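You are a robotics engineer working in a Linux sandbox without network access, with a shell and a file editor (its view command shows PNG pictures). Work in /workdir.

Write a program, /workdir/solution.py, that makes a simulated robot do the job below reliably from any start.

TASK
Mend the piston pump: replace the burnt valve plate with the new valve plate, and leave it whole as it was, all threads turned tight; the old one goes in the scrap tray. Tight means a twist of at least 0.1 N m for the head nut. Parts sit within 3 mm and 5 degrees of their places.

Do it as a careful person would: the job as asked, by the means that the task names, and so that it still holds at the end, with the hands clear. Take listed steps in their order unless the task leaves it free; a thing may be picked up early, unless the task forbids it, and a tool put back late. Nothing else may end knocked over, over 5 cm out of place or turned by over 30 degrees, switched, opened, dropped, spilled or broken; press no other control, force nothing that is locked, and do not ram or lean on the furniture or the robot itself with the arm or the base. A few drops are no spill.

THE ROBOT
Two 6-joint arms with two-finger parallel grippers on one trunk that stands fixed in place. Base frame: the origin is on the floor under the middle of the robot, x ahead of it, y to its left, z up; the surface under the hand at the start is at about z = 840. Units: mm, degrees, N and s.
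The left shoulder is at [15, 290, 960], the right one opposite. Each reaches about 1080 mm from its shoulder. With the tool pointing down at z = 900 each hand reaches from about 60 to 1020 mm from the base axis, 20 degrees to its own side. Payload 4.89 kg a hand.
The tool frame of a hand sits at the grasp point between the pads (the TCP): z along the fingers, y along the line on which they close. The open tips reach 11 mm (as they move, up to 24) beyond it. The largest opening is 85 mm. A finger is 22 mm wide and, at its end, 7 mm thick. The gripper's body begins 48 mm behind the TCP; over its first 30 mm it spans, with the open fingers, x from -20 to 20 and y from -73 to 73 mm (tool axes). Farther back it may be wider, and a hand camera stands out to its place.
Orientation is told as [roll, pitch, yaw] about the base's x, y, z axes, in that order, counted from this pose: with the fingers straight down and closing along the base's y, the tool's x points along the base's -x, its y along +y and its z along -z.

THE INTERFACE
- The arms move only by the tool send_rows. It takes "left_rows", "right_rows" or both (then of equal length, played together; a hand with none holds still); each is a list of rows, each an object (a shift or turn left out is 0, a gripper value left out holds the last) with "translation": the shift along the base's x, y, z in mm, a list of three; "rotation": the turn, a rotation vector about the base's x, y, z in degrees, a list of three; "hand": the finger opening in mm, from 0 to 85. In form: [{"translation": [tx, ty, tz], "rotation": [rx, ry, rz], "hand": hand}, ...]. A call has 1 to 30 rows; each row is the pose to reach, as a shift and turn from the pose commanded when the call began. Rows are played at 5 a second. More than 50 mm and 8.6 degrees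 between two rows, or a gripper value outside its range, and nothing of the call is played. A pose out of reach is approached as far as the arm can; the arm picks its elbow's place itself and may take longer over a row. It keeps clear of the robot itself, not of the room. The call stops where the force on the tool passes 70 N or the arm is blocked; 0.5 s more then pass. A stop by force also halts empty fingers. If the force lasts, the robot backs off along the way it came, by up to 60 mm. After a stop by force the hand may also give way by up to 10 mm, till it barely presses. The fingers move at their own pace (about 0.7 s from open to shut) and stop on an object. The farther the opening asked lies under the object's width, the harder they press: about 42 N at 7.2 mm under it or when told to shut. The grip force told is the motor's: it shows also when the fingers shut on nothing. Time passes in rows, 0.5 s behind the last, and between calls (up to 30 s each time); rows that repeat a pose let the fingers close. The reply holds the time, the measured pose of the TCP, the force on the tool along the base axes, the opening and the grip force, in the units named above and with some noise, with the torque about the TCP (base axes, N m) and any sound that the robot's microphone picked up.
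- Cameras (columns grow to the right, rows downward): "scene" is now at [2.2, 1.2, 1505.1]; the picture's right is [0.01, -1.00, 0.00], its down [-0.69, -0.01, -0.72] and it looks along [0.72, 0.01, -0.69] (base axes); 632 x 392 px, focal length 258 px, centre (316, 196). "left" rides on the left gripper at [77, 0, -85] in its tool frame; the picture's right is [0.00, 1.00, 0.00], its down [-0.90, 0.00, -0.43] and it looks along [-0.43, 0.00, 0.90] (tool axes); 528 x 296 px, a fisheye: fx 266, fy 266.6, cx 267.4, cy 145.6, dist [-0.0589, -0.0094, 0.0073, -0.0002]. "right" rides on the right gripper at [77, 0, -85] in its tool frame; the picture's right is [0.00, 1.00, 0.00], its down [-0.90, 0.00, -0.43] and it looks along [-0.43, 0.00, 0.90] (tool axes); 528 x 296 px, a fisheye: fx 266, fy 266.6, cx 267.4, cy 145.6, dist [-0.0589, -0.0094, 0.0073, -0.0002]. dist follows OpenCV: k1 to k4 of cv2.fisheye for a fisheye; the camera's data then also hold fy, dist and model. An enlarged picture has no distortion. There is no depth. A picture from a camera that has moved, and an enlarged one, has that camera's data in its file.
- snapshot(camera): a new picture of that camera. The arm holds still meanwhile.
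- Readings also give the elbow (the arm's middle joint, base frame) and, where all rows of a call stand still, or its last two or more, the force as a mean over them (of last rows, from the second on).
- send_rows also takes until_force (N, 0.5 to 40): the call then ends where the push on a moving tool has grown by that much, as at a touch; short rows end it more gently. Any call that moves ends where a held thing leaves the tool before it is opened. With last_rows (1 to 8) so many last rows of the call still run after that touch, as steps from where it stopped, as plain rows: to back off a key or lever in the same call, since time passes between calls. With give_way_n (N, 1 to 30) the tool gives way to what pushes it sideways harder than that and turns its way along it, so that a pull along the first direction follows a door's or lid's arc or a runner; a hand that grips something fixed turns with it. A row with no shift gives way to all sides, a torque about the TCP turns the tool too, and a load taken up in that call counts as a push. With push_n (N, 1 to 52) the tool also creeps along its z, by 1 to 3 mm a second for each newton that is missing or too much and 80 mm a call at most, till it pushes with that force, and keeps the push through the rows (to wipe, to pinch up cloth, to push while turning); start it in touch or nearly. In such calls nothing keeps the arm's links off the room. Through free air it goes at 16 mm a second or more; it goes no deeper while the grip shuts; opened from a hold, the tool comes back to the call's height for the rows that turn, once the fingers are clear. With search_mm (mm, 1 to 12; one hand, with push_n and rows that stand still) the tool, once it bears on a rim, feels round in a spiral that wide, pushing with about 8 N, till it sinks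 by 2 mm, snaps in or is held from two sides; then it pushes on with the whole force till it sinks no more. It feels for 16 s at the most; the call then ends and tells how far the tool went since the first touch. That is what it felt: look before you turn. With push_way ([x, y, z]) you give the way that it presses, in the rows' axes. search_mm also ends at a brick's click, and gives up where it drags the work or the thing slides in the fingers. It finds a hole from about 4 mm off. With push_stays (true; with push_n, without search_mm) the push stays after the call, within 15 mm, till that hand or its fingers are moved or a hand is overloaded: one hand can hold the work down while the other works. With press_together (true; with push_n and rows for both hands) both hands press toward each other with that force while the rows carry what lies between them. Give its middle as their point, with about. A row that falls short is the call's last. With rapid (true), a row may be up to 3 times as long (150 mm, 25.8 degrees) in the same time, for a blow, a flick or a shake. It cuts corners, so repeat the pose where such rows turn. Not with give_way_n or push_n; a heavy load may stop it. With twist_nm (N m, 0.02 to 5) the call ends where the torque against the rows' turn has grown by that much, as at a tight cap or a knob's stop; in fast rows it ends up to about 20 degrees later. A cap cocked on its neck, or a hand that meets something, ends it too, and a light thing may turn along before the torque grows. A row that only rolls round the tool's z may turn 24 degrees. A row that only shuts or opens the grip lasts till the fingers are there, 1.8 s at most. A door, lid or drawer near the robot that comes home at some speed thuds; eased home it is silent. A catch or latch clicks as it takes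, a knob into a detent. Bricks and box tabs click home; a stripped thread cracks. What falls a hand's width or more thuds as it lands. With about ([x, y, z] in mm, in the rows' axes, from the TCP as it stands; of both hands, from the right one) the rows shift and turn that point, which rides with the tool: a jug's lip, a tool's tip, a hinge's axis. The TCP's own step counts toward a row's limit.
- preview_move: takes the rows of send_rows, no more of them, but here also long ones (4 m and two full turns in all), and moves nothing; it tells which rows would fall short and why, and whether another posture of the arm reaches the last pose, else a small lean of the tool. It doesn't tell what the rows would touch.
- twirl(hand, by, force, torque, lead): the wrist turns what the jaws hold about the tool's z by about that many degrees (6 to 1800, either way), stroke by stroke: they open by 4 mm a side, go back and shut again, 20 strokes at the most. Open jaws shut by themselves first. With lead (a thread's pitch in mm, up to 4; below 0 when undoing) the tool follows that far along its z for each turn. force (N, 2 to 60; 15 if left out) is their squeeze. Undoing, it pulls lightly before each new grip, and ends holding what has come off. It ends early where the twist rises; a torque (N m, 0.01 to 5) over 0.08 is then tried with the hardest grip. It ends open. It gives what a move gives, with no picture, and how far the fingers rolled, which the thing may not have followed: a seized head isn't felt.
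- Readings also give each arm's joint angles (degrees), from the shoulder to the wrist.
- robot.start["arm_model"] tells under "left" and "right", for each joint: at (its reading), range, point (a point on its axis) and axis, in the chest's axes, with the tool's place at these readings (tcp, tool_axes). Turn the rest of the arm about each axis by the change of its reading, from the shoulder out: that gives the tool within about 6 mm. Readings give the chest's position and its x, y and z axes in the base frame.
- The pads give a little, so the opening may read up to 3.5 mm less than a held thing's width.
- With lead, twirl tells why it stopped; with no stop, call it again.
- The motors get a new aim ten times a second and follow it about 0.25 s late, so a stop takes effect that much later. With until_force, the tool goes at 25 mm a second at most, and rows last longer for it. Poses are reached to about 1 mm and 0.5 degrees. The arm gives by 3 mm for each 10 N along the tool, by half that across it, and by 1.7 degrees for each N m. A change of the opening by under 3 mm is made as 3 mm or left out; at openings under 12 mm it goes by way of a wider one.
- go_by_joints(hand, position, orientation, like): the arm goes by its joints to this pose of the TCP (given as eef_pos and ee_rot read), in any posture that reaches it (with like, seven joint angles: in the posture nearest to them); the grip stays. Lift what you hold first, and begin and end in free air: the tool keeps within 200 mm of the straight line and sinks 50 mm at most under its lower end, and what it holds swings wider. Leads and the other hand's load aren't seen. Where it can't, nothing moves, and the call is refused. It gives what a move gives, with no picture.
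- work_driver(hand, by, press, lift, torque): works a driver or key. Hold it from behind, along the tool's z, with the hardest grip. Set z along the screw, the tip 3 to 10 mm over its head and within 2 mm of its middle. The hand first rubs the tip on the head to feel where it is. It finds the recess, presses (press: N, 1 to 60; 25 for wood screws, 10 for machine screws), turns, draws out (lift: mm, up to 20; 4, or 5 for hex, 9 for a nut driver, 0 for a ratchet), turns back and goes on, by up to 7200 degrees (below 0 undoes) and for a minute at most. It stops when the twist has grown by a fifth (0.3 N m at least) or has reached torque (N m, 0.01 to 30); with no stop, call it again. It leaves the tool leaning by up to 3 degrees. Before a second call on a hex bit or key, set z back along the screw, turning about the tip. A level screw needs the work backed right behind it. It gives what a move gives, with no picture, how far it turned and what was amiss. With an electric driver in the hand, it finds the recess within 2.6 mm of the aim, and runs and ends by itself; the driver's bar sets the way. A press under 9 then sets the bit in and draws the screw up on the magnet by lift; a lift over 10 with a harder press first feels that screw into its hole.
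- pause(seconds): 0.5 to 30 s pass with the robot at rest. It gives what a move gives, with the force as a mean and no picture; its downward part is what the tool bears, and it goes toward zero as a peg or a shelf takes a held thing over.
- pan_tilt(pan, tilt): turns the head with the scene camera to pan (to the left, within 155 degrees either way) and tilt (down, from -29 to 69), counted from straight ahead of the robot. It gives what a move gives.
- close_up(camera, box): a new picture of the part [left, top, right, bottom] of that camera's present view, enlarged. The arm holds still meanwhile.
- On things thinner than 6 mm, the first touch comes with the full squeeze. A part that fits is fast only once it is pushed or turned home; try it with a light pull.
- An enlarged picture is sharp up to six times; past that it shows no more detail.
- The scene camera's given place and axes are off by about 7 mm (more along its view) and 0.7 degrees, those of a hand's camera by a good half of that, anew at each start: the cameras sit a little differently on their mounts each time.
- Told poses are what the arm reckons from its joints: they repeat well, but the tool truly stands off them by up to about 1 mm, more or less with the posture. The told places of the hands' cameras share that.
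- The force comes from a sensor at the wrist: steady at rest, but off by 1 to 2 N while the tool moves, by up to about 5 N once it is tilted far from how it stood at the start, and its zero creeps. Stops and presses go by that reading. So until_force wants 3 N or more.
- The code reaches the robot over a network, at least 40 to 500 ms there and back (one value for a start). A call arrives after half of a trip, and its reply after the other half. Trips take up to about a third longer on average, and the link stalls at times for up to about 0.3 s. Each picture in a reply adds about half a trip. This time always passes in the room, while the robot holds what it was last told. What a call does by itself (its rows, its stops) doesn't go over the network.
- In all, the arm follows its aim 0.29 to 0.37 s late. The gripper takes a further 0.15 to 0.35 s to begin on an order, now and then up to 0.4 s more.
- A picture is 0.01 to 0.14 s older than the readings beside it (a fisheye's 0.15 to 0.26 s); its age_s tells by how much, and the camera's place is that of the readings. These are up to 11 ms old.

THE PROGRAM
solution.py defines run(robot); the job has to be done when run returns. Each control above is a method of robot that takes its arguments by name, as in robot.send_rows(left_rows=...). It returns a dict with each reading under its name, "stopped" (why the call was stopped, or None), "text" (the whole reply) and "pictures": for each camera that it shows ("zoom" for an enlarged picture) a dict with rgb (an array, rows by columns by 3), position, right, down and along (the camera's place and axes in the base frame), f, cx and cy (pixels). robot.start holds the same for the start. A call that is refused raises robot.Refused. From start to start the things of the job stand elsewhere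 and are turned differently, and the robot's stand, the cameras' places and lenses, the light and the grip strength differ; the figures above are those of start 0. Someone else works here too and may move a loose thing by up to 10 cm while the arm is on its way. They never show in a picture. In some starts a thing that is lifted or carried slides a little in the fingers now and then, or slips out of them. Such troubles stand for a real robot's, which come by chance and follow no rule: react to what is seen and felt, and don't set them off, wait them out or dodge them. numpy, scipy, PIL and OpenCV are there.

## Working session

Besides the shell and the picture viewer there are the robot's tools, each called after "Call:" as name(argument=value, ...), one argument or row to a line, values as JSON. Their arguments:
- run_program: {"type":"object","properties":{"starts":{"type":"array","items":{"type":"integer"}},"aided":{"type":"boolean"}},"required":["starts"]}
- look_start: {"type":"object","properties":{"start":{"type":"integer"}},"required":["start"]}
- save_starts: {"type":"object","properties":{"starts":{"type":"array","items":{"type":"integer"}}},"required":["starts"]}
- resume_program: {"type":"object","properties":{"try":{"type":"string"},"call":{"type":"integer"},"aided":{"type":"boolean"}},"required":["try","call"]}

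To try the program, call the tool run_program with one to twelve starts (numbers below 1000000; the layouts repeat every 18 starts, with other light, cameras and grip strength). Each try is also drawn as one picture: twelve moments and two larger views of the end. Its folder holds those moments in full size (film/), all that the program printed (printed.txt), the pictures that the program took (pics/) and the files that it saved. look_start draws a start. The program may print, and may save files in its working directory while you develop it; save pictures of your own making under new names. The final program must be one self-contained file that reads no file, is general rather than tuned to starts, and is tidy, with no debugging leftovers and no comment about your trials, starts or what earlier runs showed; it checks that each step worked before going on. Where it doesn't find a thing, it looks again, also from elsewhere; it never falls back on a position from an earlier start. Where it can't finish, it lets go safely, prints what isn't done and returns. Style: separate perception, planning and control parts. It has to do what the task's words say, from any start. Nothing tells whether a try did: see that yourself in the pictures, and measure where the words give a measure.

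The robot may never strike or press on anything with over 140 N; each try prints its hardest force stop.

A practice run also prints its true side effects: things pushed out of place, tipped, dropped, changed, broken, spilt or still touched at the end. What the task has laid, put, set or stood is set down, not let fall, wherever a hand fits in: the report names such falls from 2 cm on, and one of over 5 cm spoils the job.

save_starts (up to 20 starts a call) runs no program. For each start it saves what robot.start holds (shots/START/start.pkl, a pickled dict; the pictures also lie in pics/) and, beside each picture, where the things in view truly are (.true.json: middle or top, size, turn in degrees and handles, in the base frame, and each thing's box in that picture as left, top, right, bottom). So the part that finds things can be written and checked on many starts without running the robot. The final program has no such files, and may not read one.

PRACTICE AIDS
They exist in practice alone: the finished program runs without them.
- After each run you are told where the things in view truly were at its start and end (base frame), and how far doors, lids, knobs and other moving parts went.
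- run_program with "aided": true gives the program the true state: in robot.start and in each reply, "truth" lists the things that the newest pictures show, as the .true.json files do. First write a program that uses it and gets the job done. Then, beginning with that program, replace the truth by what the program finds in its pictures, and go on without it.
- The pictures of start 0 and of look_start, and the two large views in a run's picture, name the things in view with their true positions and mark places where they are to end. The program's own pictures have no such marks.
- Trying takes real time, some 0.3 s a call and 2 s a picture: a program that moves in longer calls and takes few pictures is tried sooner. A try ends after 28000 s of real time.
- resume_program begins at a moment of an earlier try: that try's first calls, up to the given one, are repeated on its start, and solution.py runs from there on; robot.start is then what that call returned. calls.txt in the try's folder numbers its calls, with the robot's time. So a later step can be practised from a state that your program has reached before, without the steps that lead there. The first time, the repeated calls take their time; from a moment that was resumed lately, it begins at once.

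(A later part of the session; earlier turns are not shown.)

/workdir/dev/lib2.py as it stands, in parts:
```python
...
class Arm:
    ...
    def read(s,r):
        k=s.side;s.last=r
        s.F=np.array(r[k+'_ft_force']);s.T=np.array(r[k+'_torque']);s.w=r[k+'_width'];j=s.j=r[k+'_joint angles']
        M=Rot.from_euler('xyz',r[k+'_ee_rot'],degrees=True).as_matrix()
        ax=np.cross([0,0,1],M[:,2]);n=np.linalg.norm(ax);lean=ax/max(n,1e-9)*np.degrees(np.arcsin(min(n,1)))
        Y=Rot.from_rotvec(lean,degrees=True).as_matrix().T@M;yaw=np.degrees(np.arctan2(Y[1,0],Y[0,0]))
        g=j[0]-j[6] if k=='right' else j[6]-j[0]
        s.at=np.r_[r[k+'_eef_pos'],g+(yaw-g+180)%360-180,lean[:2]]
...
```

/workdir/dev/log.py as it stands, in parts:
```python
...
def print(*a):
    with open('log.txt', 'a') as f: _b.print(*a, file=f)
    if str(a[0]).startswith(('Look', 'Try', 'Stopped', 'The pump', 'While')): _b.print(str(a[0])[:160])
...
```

Call:
run_program(
  starts=[1080,1081,1083,1085,1086,1088,1089,1090,1091,1093,1095,1096],
)

```text
start 1080: the program ran to its end; ended at 1188 s after 339 calls; force stops 0; side effects: none; picture: runs/071_start1080/film.png
truly, at the start (base frame, mm): valve plate middle [935.0, -65.0, 857.0], turned -164.0 degrees; pad head middle [725.0, -100.0, 1000.0], turned 180.0 degrees; head nut middle [697.0, -134.0, 1015.0], turned -180.0 degrees; head nut middle [753.0, -134.0, 1015.0], turned -180.0 degrees; head nut middle [759.0, -72.0, 1015.0], turned -180.0 degrees; head nut middle [691.0, -72.0, 1015.0], turned -180.0 degrees; burnt valve plate middle [725.0, -100.0, 983.0], turned -180.0 degrees; scrap top [542.0, -25.0, 846.0], turned 180.0 degrees; vice jaw middle [260.0, -90.0, 910.0], slid to 0.0 (shut 0.0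, open 80.0); piston pump leaflet middle [760.0, -375.0, 947.0], turned 178.0 degrees
truly, at the end (base frame, mm): valve plate middle [725.0, -100.0, 983.0], turned 180.0 degrees; pad head middle [725.0, -99.0, 1000.0], turned 180.0 degrees; head nut middle [697.0, -134.0, 1015.0], turned 93.0 degrees; head nut middle [753.0, -134.0, 1015.0], turned 33.0 degrees; head nut middle [759.0, -72.0, 1015.0], turned -24.0 degrees; head nut middle [691.0, -72.0, 1015.0], turned 38.0 degrees; burnt valve plate middle [544.0, -26.0, 861.0], turned -165.0 degrees; scrap top [542.0, -25.0, 846.0], turned 180.0 degrees
truly, parts that move: vice jaw slides from 0 (shut) to 80 (open) mm: 0 at the start, 0 to 0 on the way, 0 at the end; spare ring pliers grip turns from 0 (shut) to 9 (open) degrees: -0 at the start, -0 to -0 on the way, -0 at the end; vice screw bar turns from 0 (shut) to 200 (open) degrees: 0 at the start, 0 to 0 on the way, 0 at the end; left carton flap turns from 0 (shut) to 190 (open) degrees: 100 at the start, 100 to 100 on the way, 100 at the end
A head nut is tight at 0.15 N m.
A head nut is tight at 0.17 N m.
A head nut is tight at 0.16 N m.
A head nut is tight at 0.16 N m.
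The pump is mended.

start 1081: the program ran to its end; ended at 1198 s after 386 calls; force stops 0; side effects: none; picture: runs/071_start1081/film.png
truly, at the start (base frame, mm): valve plate middle [892.0, 67.0, 857.0], turned 78.0 degrees; pad head middle [725.0, 0.0, 1000.0], turned 180.0 degrees; head nut middle [697.0, -34.0, 1015.0], turned 180.0 degrees; head nut middle [753.0, -34.0, 1015.0], turned 180.0 degrees; head nut middle [691.0, 28.0, 1015.0], turned 180.0 degrees; burnt valve plate middle [725.0, 0.0, 983.0], turned 180.0 degrees; scrap top [542.0, 75.0, 846.0], turned 180.0 degrees; piston pump leaflet middle [772.0, -228.0, 947.0], turned -168.0 degrees; scrap tray middle [542.0, 75.0, 856.0], turned 180.0 degrees
truly, at the end (base frame, mm): valve plate middle [725.0, 0.0, 983.0], turned 180.0 degrees; pad head middle [725.0, 0.0, 1000.0], turned 180.0 degrees; head nut middle [697.0, -34.0, 1015.0], turned 40.0 degrees; head nut middle [753.0, -34.0, 1015.0], turned 118.0 degrees; head nut middle [759.0, 28.0, 1015.0], turned 1.0 degrees; head nut middle [691.0, 28.0, 1015.0], turned 120.0 degrees; burnt valve plate middle [543.0, 75.0, 861.0], turned 157.0 degrees; scrap top [542.0, 75.0, 846.0], turned 180.0 degrees; left carton flap middle [613.0, -775.0, 1081.0], turned to 100.0 degrees (shut 0.0, open 190.0)
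truly, parts that move: left carton flap turns from 0 (shut) to 190 (open) degrees: 100 at the start, 100 to 100 on the way, 100 at the end; spare ring pliers grip turns from 0 (shut) to 9 (open) degrees: -0 at the start, -0 to -0 on the way, -0 at the end; vice jaw slides from 0 (shut) to 80 (open) mm: 0 at the start, 0 to 0 on the way, 0 at the end; vice screw bar turns from 0 (shut) to 200 (open) degrees: 0 at the start, 0 to 0 on the way, 0 at the end
Looking for the new valve plate: it has slipped from the fingers.
A head nut is tight at 0.16 N m.
A head nut is tight at 0.16 N m.
A head nut is tight at 0.28 N m.
A head nut is tight at 0.15 N m.
The pump is mended.

start 1083: the program ran to its end; ended at 1125 s after 388 calls; force stops 0; side effects: none; picture: runs/071_start1083/film.png
truly, at the start (base frame, mm): valve plate middle [941.0, -49.0, 857.0], turned 92.0 degrees; pad head middle [725.0, -100.0, 1000.0], turned 180.0 degrees; head nut middle [697.0, -134.0, 1015.0], turned 180.0 degrees; head nut middle [753.0, -134.0, 1015.0], turned 180.0 degrees; head nut middle [759.0, -72.0, 1015.0], turned 180.0 degrees; head nut middle [691.0, -72.0, 1015.0], turned 180.0 degrees; burnt valve plate middle [725.0, -100.0, 983.0], turned 180.0 degrees; scrap top [542.0, -25.0, 846.0], turned 180.0 degrees; vice jaw middle [260.0, -90.0, 910.0], slid to 0.0 (shut 0.0, open 80.0)
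truly, at the end (base frame, mm): valve plate middle [725.0, -100.0, 983.0], turned 180.0 degrees; pad head middle [725.0, -99.0, 1000.0], turned -180.0 degrees; head nut middle [697.0, -134.0, 1015.0], turned 29.0 degrees; head nut middle [753.0, -134.0, 1015.0], turned 31.0 degrees; head nut middle [759.0, -72.0, 1015.0], turned 35.0 degrees; head nut middle [691.0, -72.0, 1015.0], turned 39.0 degrees; burnt valve plate middle [544.0, -26.0, 861.0], turned -164.0 degrees; scrap top [542.0, -25.0, 846.0], turned 180.0 degrees
truly, parts that move: vice jaw slides from 0 (shut) to 80 (open) mm: 0 at the start, 0 to 0 on the way, 0 at the end; spare ring pliers grip turns from 0 (shut) to 9 (open) degrees: -0 at the start, -0 to -0 on the way, -0 at the end; vice screw bar turns from 0 (shut) to 200 (open) degrees: 0 at the start, 0 to 0 on the way, 0 at the end
Looking for the head: it has slipped from the fingers.
Looking for the oil baffle: it has slipped from the fingers.
A head nut is tight at 0.17 N m.
A head nut is tight at 0.16 N m.
A head nut is tight at 0.15 N m.
A head nut is tight at 0.15 N m.
The pump is mended.

start 1085: the program ran to its end; ended at 1161 s after 381 calls; force stops 0; side effects: none; picture: runs/071_start1085/film.png
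truly, at the start (base frame, mm): valve plate middle [903.0, -64.0, 857.0], turned -22.0 degrees; pad head middle [725.0, -100.0, 1000.0], turned 180.0 degrees; head nut middle [697.0, -134.0, 1015.0], turned 180.0 degrees; head nut middle [753.0, -134.0, 1015.0], turned 180.0 degrees; head nut middle [759.0, -72.0, 1015.0], turned 180.0 degrees; head nut middle [691.0, -72.0, 1015.0], turned 180.0 degrees; burnt valve plate middle [725.0, -100.0, 983.0], turned 180.0 degrees; scrap top [542.0, -25.0, 846.0], turned 180.0 degrees; vice jaw middle [260.0, -90.0, 910.0], slid to 0.0 (shut 0.0, open 80.0); vice screw bar middle [185.0, -90.0, 886.0], turned to 0.0 degrees (shut 0.0, open 200.0); scrap tray middle [542.0, -25.0, 856.0], turned 180.0 degrees
truly, at the end (base frame, mm): valve plate middle [725.0, -101.0, 983.0], turned 180.0 degrees; pad head middle [725.0, -100.0, 1000.0], turned 180.0 degrees; head nut middle [697.0, -134.0, 1015.0], turned 88.0 degrees; head nut middle [753.0, -134.0, 1015.0], turned 33.0 degrees; head nut middle [759.0, -72.0, 1015.0], turned 35.0 degrees; head nut middle [691.0, -72.0, 1015.0], turned 40.0 degrees; burnt valve plate middle [546.0, -25.0, 861.0], turned -165.0 degrees; scrap top [542.0, -25.0, 846.0], turned 180.0 degrees
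truly, parts that move: vice jaw slides from 0 (shut) to 80 (open) mm: 0 at the start, 0 to 0 on the way, 0 at the end; vice screw bar turns from 0 (shut) to 200 (open) degrees: 0 at the start, 0 to 0 on the way, 0 at the end; spare ring pliers grip turns from 0 (shut) to 9 (open) degrees: -0 at the start, -0 to -0 on the way, -0 at the end; left carton flap turns from 0 (shut) to 190 (open) degrees: 100 at the start, 100 to 100 on the way, 100 at the end
A head nut is tight at 0.15 N m.
A head nut is tight at 0.19 N m.
A head nut is tight at 0.17 N m.
A head nut is tight at 0.16 N m.
The pump is mended.

start 1086: the program ran to its end; ended at 1134 s after 351 calls; force stops 0; side effects: none; picture: runs/071_start1086/film.png
truly, at the start (base frame, mm): valve plate middle [911.0, -34.0, 857.0], turned -131.0 degrees; pad head middle [725.0, -100.0, 1000.0], turned 180.0 degrees; head nut middle [697.0, -134.0, 1015.0], turned 180.0 degrees; head nut middle [753.0, -134.0, 1015.0], turned 180.0 degrees; head nut middle [759.0, -72.0, 1015.0], turned 180.0 degrees; head nut middle [691.0, -72.0, 1015.0], turned 180.0 degrees; burnt valve plate middle [725.0, -100.0, 983.0], turned 180.0 degrees; scrap top [542.0, -25.0, 846.0], turned 180.0 degrees; vice jaw middle [260.0, -90.0, 910.0], slid to 0.0 (shut 0.0, open 80.0); vice screw bar middle [185.0, -90.0, 886.0], turned to 0.0 degrees (shut 0.0, open 200.0); scrap tray middle [542.0, -25.0, 856.0], turned 180.0 degrees
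truly, at the end (base frame, mm): valve plate middle [725.0, -100.0, 983.0], turned 180.0 degrees; pad head middle [725.0, -99.0, 1000.0], turned 180.0 degrees; head nut middle [697.0, -134.0, 1015.0], turned 30.0 degrees; head nut middle [753.0, -134.0, 1015.0], turned 34.0 degrees; head nut middle [759.0, -72.0, 1015.0], turned 95.0 degrees; head nut middle [691.0, -72.0, 1015.0], turned 41.0 degrees; burnt valve plate middle [544.0, -27.0, 861.0], turned -165.0 degrees; scrap top [542.0, -25.0, 846.0], turned 180.0 degrees
truly, parts that move: vice jaw slides from 0 (shut) to 80 (open) mm: 0 at the start, 0 to 0 on the way, 0 at the end; vice screw bar turns from 0 (shut) to 200 (open) degrees: 0 at the start, 0 to 0 on the way, 0 at the end; spare ring pliers grip turns from 0 (shut) to 9 (open) degrees: -0 at the start, -0 to -0 on the way, -0 at the end
A head nut is tight at 0.16 N m.
A head nut is tight at 0.16 N m.
A head nut is tight at 0.18 N m.
A head nut is tight at 0.19 N m.
The pump is mended.

start 1088: the program ran to its end; ended at 1280 s after 354 calls; force stops 0; side effects: none; picture: runs/071_start1088/film.png
truly, at the start (base frame, mm): valve plate middle [787.0, 34.0, 857.0], turned -3.0 degrees; pad head middle [775.0, -100.0, 1000.0], turned 180.0 degrees; head nut middle [747.0, -134.0, 1015.0], turned -180.0 degrees; head nut middle [803.0, -134.0, 1015.0], turned -180.0 degrees; head nut middle [809.0, -72.0, 1015.0], turned -180.0 degrees; head nut middle [741.0, -72.0, 1015.0], turned -180.0 degrees; burnt valve plate middle [775.0, -100.0, 983.0], turned -180.0 degrees; scrap top [592.0, -25.0, 846.0], turned 180.0 degrees; vice jaw middle [310.0, -90.0, 910.0], slid to 0.0 (shut 0.0, open 80.0); vice screw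 bar middle [235.0, -90.0, 886.0], turned to 0.0 degrees (shut 0.0, open 200.0)
truly, at the end (base frame, mm): valve plate middle [774.0, -100.0, 983.0], turned 180.0 degrees; pad head middle [775.0, -99.0, 1000.0], turned 180.0 degrees; head nut middle [747.0, -134.0, 1015.0], turned 89.0 degrees; head nut middle [803.0, -134.0, 1015.0], turned 29.0 degrees; head nut middle [809.0, -72.0, 1015.0], turned 93.0 degrees; head nut middle [741.0, -72.0, 1015.0], turned 38.0 degrees; burnt valve plate middle [590.0, -25.0, 861.0], turned -165.0 degrees; scrap top [592.0, -25.0, 846.0], turned 180.0 degrees
truly, parts that move: vice jaw slides from 0 (shut) to 80 (open) mm: 0 at the start, 0 to 0 on the way, 0 at the end; vice screw bar turns from 0 (shut) to 200 (open) degrees: 0 at the start, 0 to 0 on the way, 0 at the end; spare ring pliers grip turns from 0 (shut) to 9 (open) degrees: -0 at the start, -0 to -0 on the way, -0 at the end; left carton flap turns from 0 (shut) to 190 (open) degrees: 100 at the start, 100 to 100 on the way, 100 at the end
Looking for the oil baffle: it has slipped from the fingers.
A head nut is tight at 0.19 N m.
A head nut is tight at 0.18 N m.
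A head nut is tight at 0.18 N m.
A head nut is tight at 0.17 N m.
The pump is mended.

start 1089: the program ran to its end; ended at 1080 s after 355 calls; force stops 0; side effects: none; picture: runs/071_start1089/film.png
truly, at the start (base frame, mm): valve plate middle [946.0, -32.0, 857.0], turned 99.0 degrees; pad head middle [725.0, -100.0, 1000.0], turned 180.0 degrees; head nut middle [697.0, -134.0, 1015.0], turned -180.0 degrees; head nut middle [753.0, -134.0, 1015.0], turned -180.0 degrees; head nut middle [691.0, -72.0, 1015.0], turned -180.0 degrees; burnt valve plate middle [725.0, -100.0, 983.0], turned -180.0 degrees; scrap top [542.0, -25.0, 846.0], turned 180.0 degrees; scrap tray middle [542.0, -25.0, 856.0], turned 180.0 degrees; vice jaw middle [260.0, -90.0, 910.0], slid to 0.0 (shut 0.0, open 80.0)
truly, at the end (base frame, mm): valve plate middle [724.0, -100.0, 983.0], turned 180.0 degrees; pad head middle [725.0, -100.0, 1000.0], turned 179.0 degrees; head nut middle [697.0, -134.0, 1015.0], turned 29.0 degrees; head nut middle [753.0, -134.0, 1015.0], turned 31.0 degrees; head nut middle [759.0, -72.0, 1015.0], turned 34.0 degrees; head nut middle [691.0, -72.0, 1015.0], turned 39.0 degrees; burnt valve plate middle [535.0, -23.0, 861.0], turned -164.0 degrees; scrap top [542.0, -25.0, 846.0], turned 180.0 degrees
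truly, parts that move: vice jaw slides from 0 (shut) to 80 (open) mm: 0 at the start, 0 to 0 on the way, 0 at the end; spare ring pliers grip turns from 0 (shut) to 9 (open) degrees: -0 at the start, -0 to -0 on the way, -0 at the end; vice screw bar turns from 0 (shut) to 200 (open) degrees: 0 at the start, 0 to 0 on the way, 0 at the end
Looking for the oil baffle: it has slipped from the fingers.
A head nut is tight at 0.15 N m.
A head nut is tight at 0.18 N m.
A head nut is tight at 0.17 N m.
A head nut is tight at 0.18 N m.
The pump is mended.

start 1090: the program ran to its end; ended at 1250 s after 360 calls; force stops 0; side effects: none; picture: runs/071_start1090/film.png
truly, at the start (base frame, mm): valve plate middle [885.0, 11.0, 857.0], turned -58.0 degrees; pad head middle [725.0, 0.0, 1000.0], turned 180.0 degrees; head nut middle [697.0, -34.0, 1015.0], turned -180.0 degrees; head nut middle [753.0, -34.0, 1015.0], turned -180.0 degrees; head nut middle [759.0, 28.0, 1015.0], turned -180.0 degrees; head nut middle [691.0, 28.0, 1015.0], turned -180.0 degrees; burnt valve plate middle [725.0, 0.0, 983.0], turned -180.0 degrees; scrap top [542.0, 75.0, 846.0], turned 180.0 degrees; vice jaw middle [260.0, 10.0, 910.0], slid to 0.0 (shut 0.0, open 80.0); scrap tray middle [542.0, 75.0, 856.0], turned 180.0 degrees
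truly, at the end (base frame, mm): valve plate middle [725.0, 0.0, 983.0], turned 180.0 degrees; pad head middle [724.0, -1.0, 1000.0], turned 180.0 degrees; head nut middle [697.0, -34.0, 1015.0], turned 95.0 degrees; head nut middle [753.0, -34.0, 1015.0], turned 115.0 degrees; head nut middle [759.0, 28.0, 1015.0], turned -61.0 degrees; head nut middle [691.0, 28.0, 1015.0], turned 122.0 degrees; burnt valve plate middle [546.0, 77.0, 861.0], turned 158.0 degrees; scrap top [542.0, 75.0, 846.0], turned 180.0 degrees; left carton flap middle [613.0, -775.0, 1081.0], turned to 100.0 degrees (shut 0.0, open 190.0)
truly, parts that move: vice jaw slides from 0 (shut) to 80 (open) mm: 0 at the start, 0 to 0 on the way, 0 at the end; left carton flap turns from 0 (shut) to 190 (open) degrees: 100 at the start, 100 to 100 on the way, 100 at the end; spare ring pliers grip turns from 0 (shut) to 9 (open) degrees: -0 at the start, -0 to -0 on the way, -0 at the end; vice screw bar turns from 0 (shut) to 200 (open) degrees: 0 at the start, 0 to 0 on the way, 0 at the end
A head nut is tight at 0.17 N m.
A head nut is tight at 0.14 N m.
A head nut is tight at 0.15 N m.
A head nut is tight at 0.16 N m.
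The pump is mended.

start 1091: the program ran to its end; ended at 1242 s after 430 calls; force stops 0; side effects: none; picture: runs/071_start1091/film.png
truly, at the start (base frame, mm): valve plate middle [928.0, 6.0, 857.0], turned -104.0 degrees; pad head middle [725.0, 0.0, 1000.0], turned 180.0 degrees; head nut middle [697.0, -34.0, 1015.0], turned 180.0 degrees; head nut middle [753.0, -34.0, 1015.0], turned 180.0 degrees; head nut middle [759.0, 28.0, 1015.0], turned 180.0 degrees; head nut middle [691.0, 28.0, 1015.0], turned 180.0 degrees; burnt valve plate middle [725.0, 0.0, 983.0], turned 180.0 degrees; scrap top [542.0, 75.0, 846.0], turned 180.0 degrees; vice jaw middle [260.0, 10.0, 910.0], slid to 0.0 (shut 0.0, open 80.0)
truly, at the end (base frame, mm): valve plate middle [725.0, -1.0, 983.0], turned 180.0 degrees; pad head middle [724.0, -1.0, 1000.0], turned 180.0 degrees; head nut middle [697.0, -34.0, 1015.0], turned 112.0 degrees; head nut middle [753.0, -34.0, 1015.0], turned 115.0 degrees; head nut middle [759.0, 28.0, 1015.0], turned 58.0 degrees; head nut middle [691.0, 28.0, 1015.0], turned 61.0 degrees; burnt valve plate middle [542.0, 77.0, 861.0], turned 157.0 degrees; scrap top [542.0, 75.0, 846.0], turned 180.0 degrees; left carton flap middle [613.0, -775.0, 1081.0], turned to 100.0 degrees (shut 0.0, open 190.0)
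truly, parts that move: vice jaw slides from 0 (shut) to 80 (open) mm: 0 at the start, 0 to 0 on the way, 0 at the end; left carton flap turns from 0 (shut) to 190 (open) degrees: 100 at the start, 100 to 100 on the way, 100 at the end; spare ring pliers grip turns from 0 (shut) to 9 (open) degrees: -0 at the start, -0 to -0 on the way, -0 at the end; vice screw bar turns from 0 (shut) to 200 (open) degrees: 0 at the start, 0 to 0 on the way, 0 at the end
Trying again: the hand fell short of its pose.
Trying again: the hand fell short of its pose.
Looking for the oil baffle: it has slipped from the fingers.
Looking for the head: it has slipped from the fingers.
A head nut is tight at 0.16 N m.
A head nut is tight at 0.15 N m.
A head nut is tight at 0.15 N m.
A head nut is tight at 0.18 N m.
The pump is mended.

start 1093: the program ran to its end; ended at 1060 s after 350 calls; force stops 0; side effects: none; picture: runs/071_start1093/film.png
truly, at the start (base frame, mm): valve plate middle [989.0, 527.0, 857.0], turned -106.0 degrees; pad head middle [795.0, 230.0, 1000.0], turned -135.0 degrees; head nut middle [799.0, 186.0, 1015.0], turned -135.0 degrees; head nut middle [839.0, 226.0, 1015.0], turned -135.0 degrees; head nut middle [799.0, 274.0, 1015.0], turned -135.0 degrees; head nut middle [752.0, 226.0, 1015.0], turned -135.0 degrees; burnt valve plate middle [795.0, 230.0, 983.0], turned -135.0 degrees; scrap top [613.0, 154.0, 846.0], turned -135.0 degrees; vice jaw middle [459.0, -92.0, 910.0], slid to 0.0 (shut 0.0, open 80.0); vice screw bar middle [407.0, -145.0, 886.0], turned to 0.0 degrees (shut 0.0, open 200.0)
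truly, at the end (base frame, mm): valve plate middle [795.0, 230.0, 983.0], turned -135.0 degrees; pad head middle [795.0, 230.0, 1000.0], turned -135.0 degrees; head nut middle [799.0, 186.0, 1015.0], turned 70.0 degrees; head nut middle [839.0, 226.0, 1015.0], turned 73.0 degrees; head nut middle [799.0, 274.0, 1015.0], turned 76.0 degrees; head nut middle [752.0, 226.0, 1015.0], turned 78.0 degrees; burnt valve plate middle [610.0, 156.0, 861.0], turned 176.0 degrees; scrap top [613.0, 154.0, 846.0], turned -135.0 degrees
truly, parts that move: vice jaw slides from 0 (shut) to 80 (open) mm: 0 at the start, 0 to 0 on the way, 0 at the end; vice screw bar turns from 0 (shut) to 200 (open) degrees: 0 at the start, 0 to 0 on the way, 0 at the end; spare ring pliers grip turns from 0 (shut) to 9 (open) degrees: -0 at the start, -0 to -0 on the way, -0 at the end
A head nut is tight at 0.15 N m.
A head nut is tight at 0.14 N m.
A head nut is tight at 0.17 N m.
A head nut is tight at 0.15 N m.
The pump is mended.

start 1095: the program ran to its end; ended at 1263 s after 363 calls; force stops 0; side effects: none; picture: runs/071_start1095/film.png
truly, at the start (base frame, mm): valve plate middle [915.0, -70.0, 857.0], turned 136.0 degrees; pad head middle [725.0, -100.0, 1000.0], turned 180.0 degrees; head nut middle [697.0, -134.0, 1015.0], turned 180.0 degrees; head nut middle [753.0, -134.0, 1015.0], turned 180.0 degrees; head nut middle [759.0, -72.0, 1015.0], turned 180.0 degrees; head nut middle [691.0, -72.0, 1015.0], turned 180.0 degrees; burnt valve plate middle [725.0, -100.0, 983.0], turned 180.0 degrees; scrap top [542.0, -25.0, 846.0], turned 180.0 degrees; vice jaw middle [260.0, -90.0, 910.0], slid to 0.0 (shut 0.0, open 80.0); scrap tray middle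 [542.0, -25.0, 856.0], turned 180.0 degrees
truly, at the end (base frame, mm): valve plate middle [725.0, -100.0, 983.0], turned 180.0 degrees; pad head middle [725.0, -100.0, 1000.0], turned 180.0 degrees; head nut middle [697.0, -134.0, 1015.0], turned 92.0 degrees; head nut middle [753.0, -134.0, 1015.0], turned 32.0 degrees; head nut middle [759.0, -72.0, 1015.0], turned 34.0 degrees; head nut middle [691.0, -72.0, 1015.0], turned 41.0 degrees; burnt valve plate middle [542.0, -26.0, 861.0], turned -165.0 degrees; scrap top [542.0, -25.0, 846.0], turned 180.0 degrees
truly, parts that move: vice jaw slides from 0 (shut) to 80 (open) mm: 0 at the start, 0 to 0 on the way, 0 at the end; spare ring pliers grip turns from 0 (shut) to 9 (open) degrees: -0 at the start, -0 to -0 on the way, -0 at the end; vice screw bar turns from 0 (shut) to 200 (open) degrees: 0 at the start, 0 to 0 on the way, 0 at the end; left carton flap turns from 0 (shut) to 190 (open) degrees: 100 at the start, 100 to 100 on the way, 100 at the end
A head nut is tight at 0.17 N m.
A head nut is tight at 0.16 N m.
A head nut is tight at 0.14 N m.
A head nut is tight at 0.17 N m.
The pump is mended.

start 1096: the program ran to its end; ended at 1165 s after 361 calls; force stops 0; side effects: none; picture: runs/071_start1096/film.png
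truly, at the start (base frame, mm): valve plate middle [923.0, -19.0, 857.0], turned -177.0 degrees; pad head middle [725.0, -100.0, 1000.0], turned 180.0 degrees; head nut middle [697.0, -134.0, 1015.0], turned -180.0 degrees; head nut middle [753.0, -134.0, 1015.0], turned -180.0 degrees; head nut middle [759.0, -72.0, 1015.0], turned -180.0 degrees; head nut middle [691.0, -72.0, 1015.0], turned -180.0 degrees; burnt valve plate middle [725.0, -100.0, 983.0], turned -180.0 degrees; scrap top [542.0, -25.0, 846.0], turned 180.0 degrees; vice jaw middle [260.0, -90.0, 910.0], slid to 0.0 (shut 0.0, open 80.0)
truly, at the end (base frame, mm): valve plate middle [725.0, -100.0, 983.0], turned 180.0 degrees; pad head middle [725.0, -99.0, 1000.0], turned 180.0 degrees; head nut middle [697.0, -134.0, 1015.0], turned 33.0 degrees; head nut middle [753.0, -134.0, 1015.0], turned 32.0 degrees; head nut middle [759.0, -72.0, 1015.0], turned 94.0 degrees; head nut middle [691.0, -72.0, 1015.0], turned 39.0 degrees; burnt valve plate middle [539.0, -27.0, 861.0], turned -165.0 degrees; scrap top [542.0, -25.0, 846.0], turned 180.0 degrees
truly, parts that move: vice jaw slides from 0 (shut) to 80 (open) mm: 0 at the start, 0 to 0 on the way, 0 at the end; spare ring pliers grip turns from 0 (shut) to 9 (open) degrees: -0 at the start, -0 to -0 on the way, -0 at the end; vice screw bar turns from 0 (shut) to 200 (open) degrees: 0 at the start, 0 to 0 on the way, 0 at the end; left carton flap turns from 0 (shut) to 190 (open) degrees: 100 at the start, 100 to 100 on the way, 100 at the end
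Looking for the new valve plate: it has slipped from the fingers.
A head nut is tight at 0.16 N m.
A head nut is tight at 0.17 N m.
A head nut is tight at 0.15 N m.
A head nut is tight at 0.17 N m.
The pump is mended.
```

```bash
cd /workdir && cmp solution.py dev/solution_v6.py && echo same && python -c "import ast;ast.parse(open('solution.py').read());print('ok')" && grep -nE "open\(|np\.load|pickle|truth|imwrite|\.save\(" solution.py | head; wc -l solution.py; ls runs | tail -14; ls runs/071_start1091
```

```text
same
ok
1734 solution.py
070_start905
070_start908
071_start1080
071_start1081
071_start1083
071_start1085
071_start1086
071_start1088
071_start1089
071_start1090
071_start1091
071_start1093
071_start1095
071_start1096
calls.txt
film
film.png
pics
printed.txt
solution.py
```

View /workdir/runs/071_start1091/film.png

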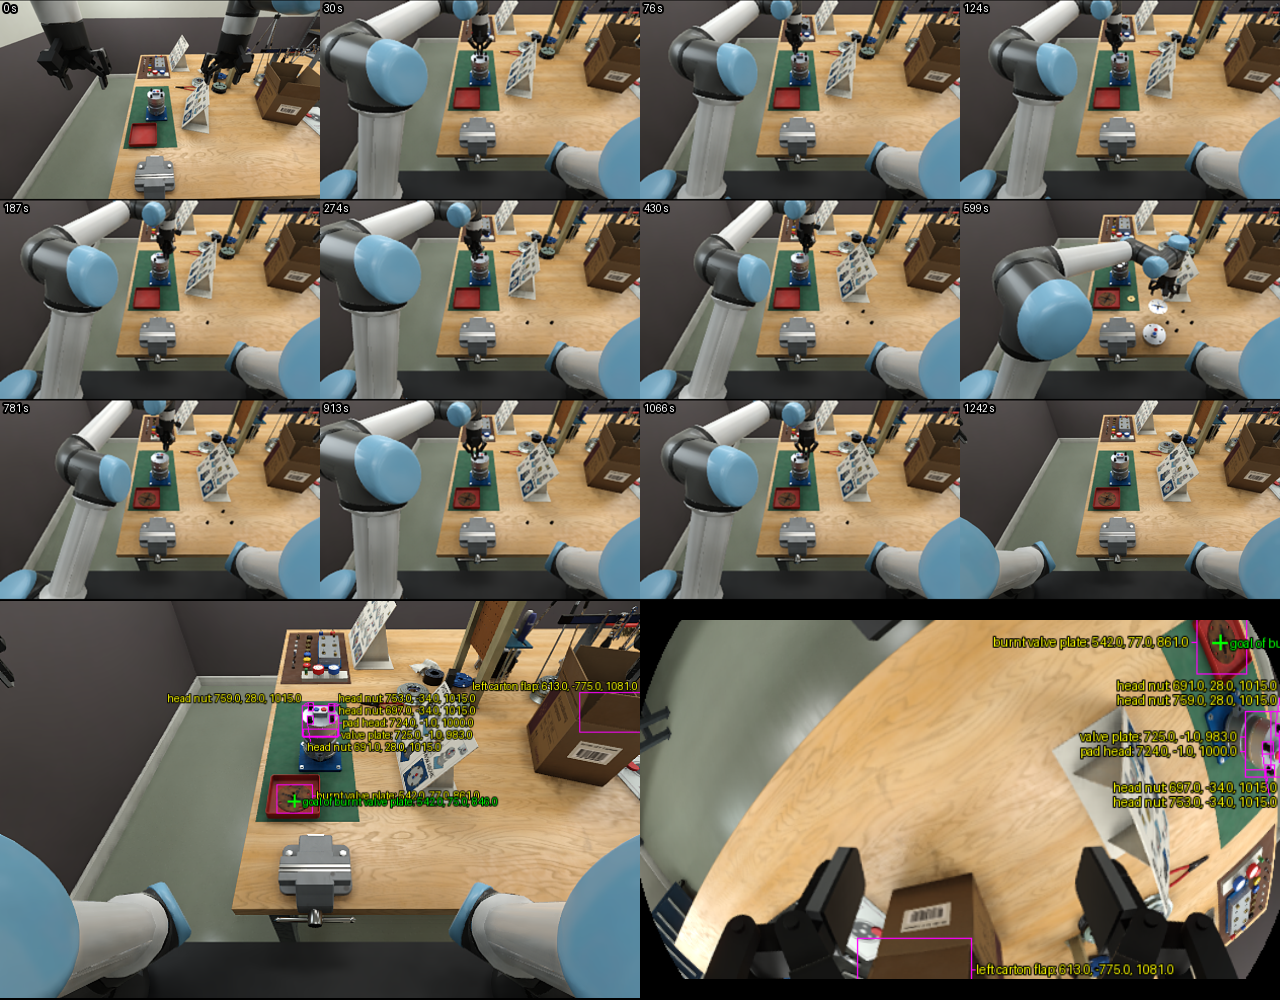

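```bash
cd /workdir && for d in runs/071_*; do echo "== $d $(cmp -s $d/solution.py solution.py && echo same)"; cat $d/printed.txt | cut -c1-220; done; grep -n "#" solution.py | head -60
```

```text
== runs/071_start1080 same
A head nut is tight at 0.15 N m.
A head nut is tight at 0.17 N m.
A head nut is tight at 0.16 N m.
A head nut is tight at 0.16 N m.
The pump is mended.
== runs/071_start1081 same
Looking for the new valve plate: it has slipped from the fingers.
A head nut is tight at 0.16 N m.
A head nut is tight at 0.16 N m.
A head nut is tight at 0.28 N m.
A head nut is tight at 0.15 N m.
The pump is mended.
== runs/071_start1083 same
Looking for the head: it has slipped from the fingers.
Looking for the oil baffle: it has slipped from the fingers.
A head nut is tight at 0.17 N m.
A head nut is tight at 0.16 N m.
A head nut is tight at 0.15 N m.
A head nut is tight at 0.15 N m.
The pump is mended.
== runs/071_start1085 same
A head nut is tight at 0.15 N m.
A head nut is tight at 0.19 N m.
A head nut is tight at 0.17 N m.
A head nut is tight at 0.16 N m.
The pump is mended.
== runs/071_start1086 same
A head nut is tight at 0.16 N m.
A head nut is tight at 0.16 N m.
A head nut is tight at 0.18 N m.
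A head nut is tight at 0.19 N m.
The pump is mended.
== runs/071_start1088 same
Looking for the oil baffle: it has slipped from the fingers.
A head nut is tight at 0.19 N m.
A head nut is tight at 0.18 N m.
A head nut is tight at 0.18 N m.
A head nut is tight at 0.17 N m.
The pump is mended.
== runs/071_start1089 same
Looking for the oil baffle: it has slipped from the fingers.
A head nut is tight at 0.15 N m.
A head nut is tight at 0.18 N m.
A head nut is tight at 0.17 N m.
A head nut is tight at 0.18 N m.
The pump is mended.
== runs/071_start1090 same
A head nut is tight at 0.17 N m.
A head nut is tight at 0.14 N m.
A head nut is tight at 0.15 N m.
A head nut is tight at 0.16 N m.
The pump is mended.
== runs/071_start1091 same
Trying again: the hand fell short of its pose.
Trying again: the hand fell short of its pose.
Looking for the oil baffle: it has slipped from the fingers.
Looking for the head: it has slipped from the fingers.
A head nut is tight at 0.16 N m.
A head nut is tight at 0.15 N m.
A head nut is tight at 0.15 N m.
A head nut is tight at 0.18 N m.
The pump is mended.
== runs/071_start1093 same
A head nut is tight at 0.15 N m.
A head nut is tight at 0.14 N m.
A head nut is tight at 0.17 N m.
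A head nut is tight at 0.15 N m.
The pump is mended.
== runs/071_start1095 same
A head nut is tight at 0.17 N m.
A head nut is tight at 0.16 N m.
A head nut is tight at 0.14 N m.
A head nut is tight at 0.17 N m.
The pump is mended.
== runs/071_start1096 same
Looking for the new valve plate: it has slipped from the fingers.
A head nut is tight at 0.16 N m.
A head nut is tight at 0.17 N m.
A head nut is tight at 0.15 N m.
A head nut is tight at 0.17 N m.
The pump is mended.
19:# ======================================================================================
20:# Model: the shapes of robot and parts
21:# ======================================================================================
23:BENCH = 840.0           # rough height of the bench, refined by touch
24:MAT = 2.0               # thickness of the mat
25:TIP = 24.8              # reach of the nearly shut fingertips beyond the TCP
27:CAMERA_BACK = 77.0      # a hand's camera stands so far behind its fingers
28:YAW_RANGE = 168.0       # usable roll of the hand to either side of the arm's azimuth
30:# Heights on the pump, above the bench.
36:BOLT_CIRCLE, BOLT_TOP = 88.0, 18.0      # a bolt stands in each corner of the base
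39:STUD_ANGLES = (40.0, 230.0, 140.0, 310.0)       # crosswise; uneven, so parts fit one way only
41:CAP_OFFSET = 10.5                               # red cap at -y, blue cap at +y of the head
106:    seat: float             # height of its foot on the pump, above the bench
107:    hold: float             # height of the TCP while it is held
108:    width: float            # finger opening while it is held
109:    opening: float          # finger opening on the way to it
110:    grip_yaw: float         # yaw of the hand against the part's own angle ...
111:    grip_step: float        # ... and the step in which that grip repeats
112:    rough_step: float       # the step in which there is a grip that does for fetching it
113:    room: float             # radius to keep free round it on the bench
114:    circles: tuple = ()     # round edges seen from above as (x, y, z, radius), the rim first
115:    tipped: float = 0.0     # how far it has fallen over toward its own angle
144:    place: np.ndarray = None    # pose of the middle of its foot
146:    askew: bool = False         # it does not stand flat on the bench
147:    misses: tuple = ()          # yaws at which the hand has failed to take it from there
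148:    home: np.ndarray = None     # its place on the pump
149:    booked: tuple = ()          # circles on the bench that are kept free for it, its own first
156:# ======================================================================================
157:# Perception: from pictures to places
158:# ======================================================================================
161:BLACKS = (0.45, 0.25)       # black is darker than this share of its ground: in light shade, in deep shade
302:        wood &= red - blue > 0.45 * np.percentile((red - blue)[wood], 90)       # warm light tints the floor too
306:    glare = chart.room(bare | pale | specks) > 30       # paper is pale too, but has print close by
467:    untinted = closed((8 + rgb[..., 0] - 0.85 * level) / 5, 4)      # shadows on mat and base keep their tint
540:# ======================================================================================
541:# Planning: reach, clearance, grasps and places to lay things
542:# ======================================================================================
545:HOVER = 68.0            # a load lifted by this much passes over any loose part
546:SPARE_ROOM = (25.0, 12.0, 0.0)      # kept round a loose part beyond what it needs: the most that fits
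547:MOST_TILT = 40.0        # the hand leans by up to this much to reach a part
548:TIPPED_TILT, RIGHTING_TILT = -40.0, 32.0        # lean of the hand as it takes a tipped nut and as it stands it up
550:# The open hand with its camera as balls (x, y, z, radius) in the tool frame.
639:    top: float = PUMP_TOP       # more while a fallen part may lie on the pump
668:    pump: float             # smallest clearances on the way
672:    aside: float = 0.0      # the fingers stand so far ahead of the part's middle
673:    clear: bool = False     # bare bench is seen all round hand and arm
838:        cost += 400 * ((self.on_mat > 0) != (kind is BAFFLE))     # brass shows best on the mat, steel on wood
868:# ======================================================================================
869:# Control: moving one arm and using its camera
870:# ======================================================================================
929:                self._read(self.robot.pause(seconds=1.5))       # the fingers are still running shut
971:        # A leaning hand swings its wrist outward as it turns, so the crossing may have to be drawn in.
1013:# ======================================================================================
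1014:# The job
1015:# ======================================================================================
1018:LAYING_TURNS = np.array([0, -45, 45, -90, 90, -135, 135])       # a leaning hand may turn so far to find room
1019:TURN_HOLD = 37.0        # TCP over a seated nut's foot: any lower, the turning fingers meet the head's block
1021:SHIFTS = (0, 1.5, -1.5, 3, -3, 4.5, -4.5)       # how far a held part may have slid across the fingers ...
1022:SAG = 18.0                                      # ... and toward their tips
1023:STROKE = 300.0          # a whole number of flats
```

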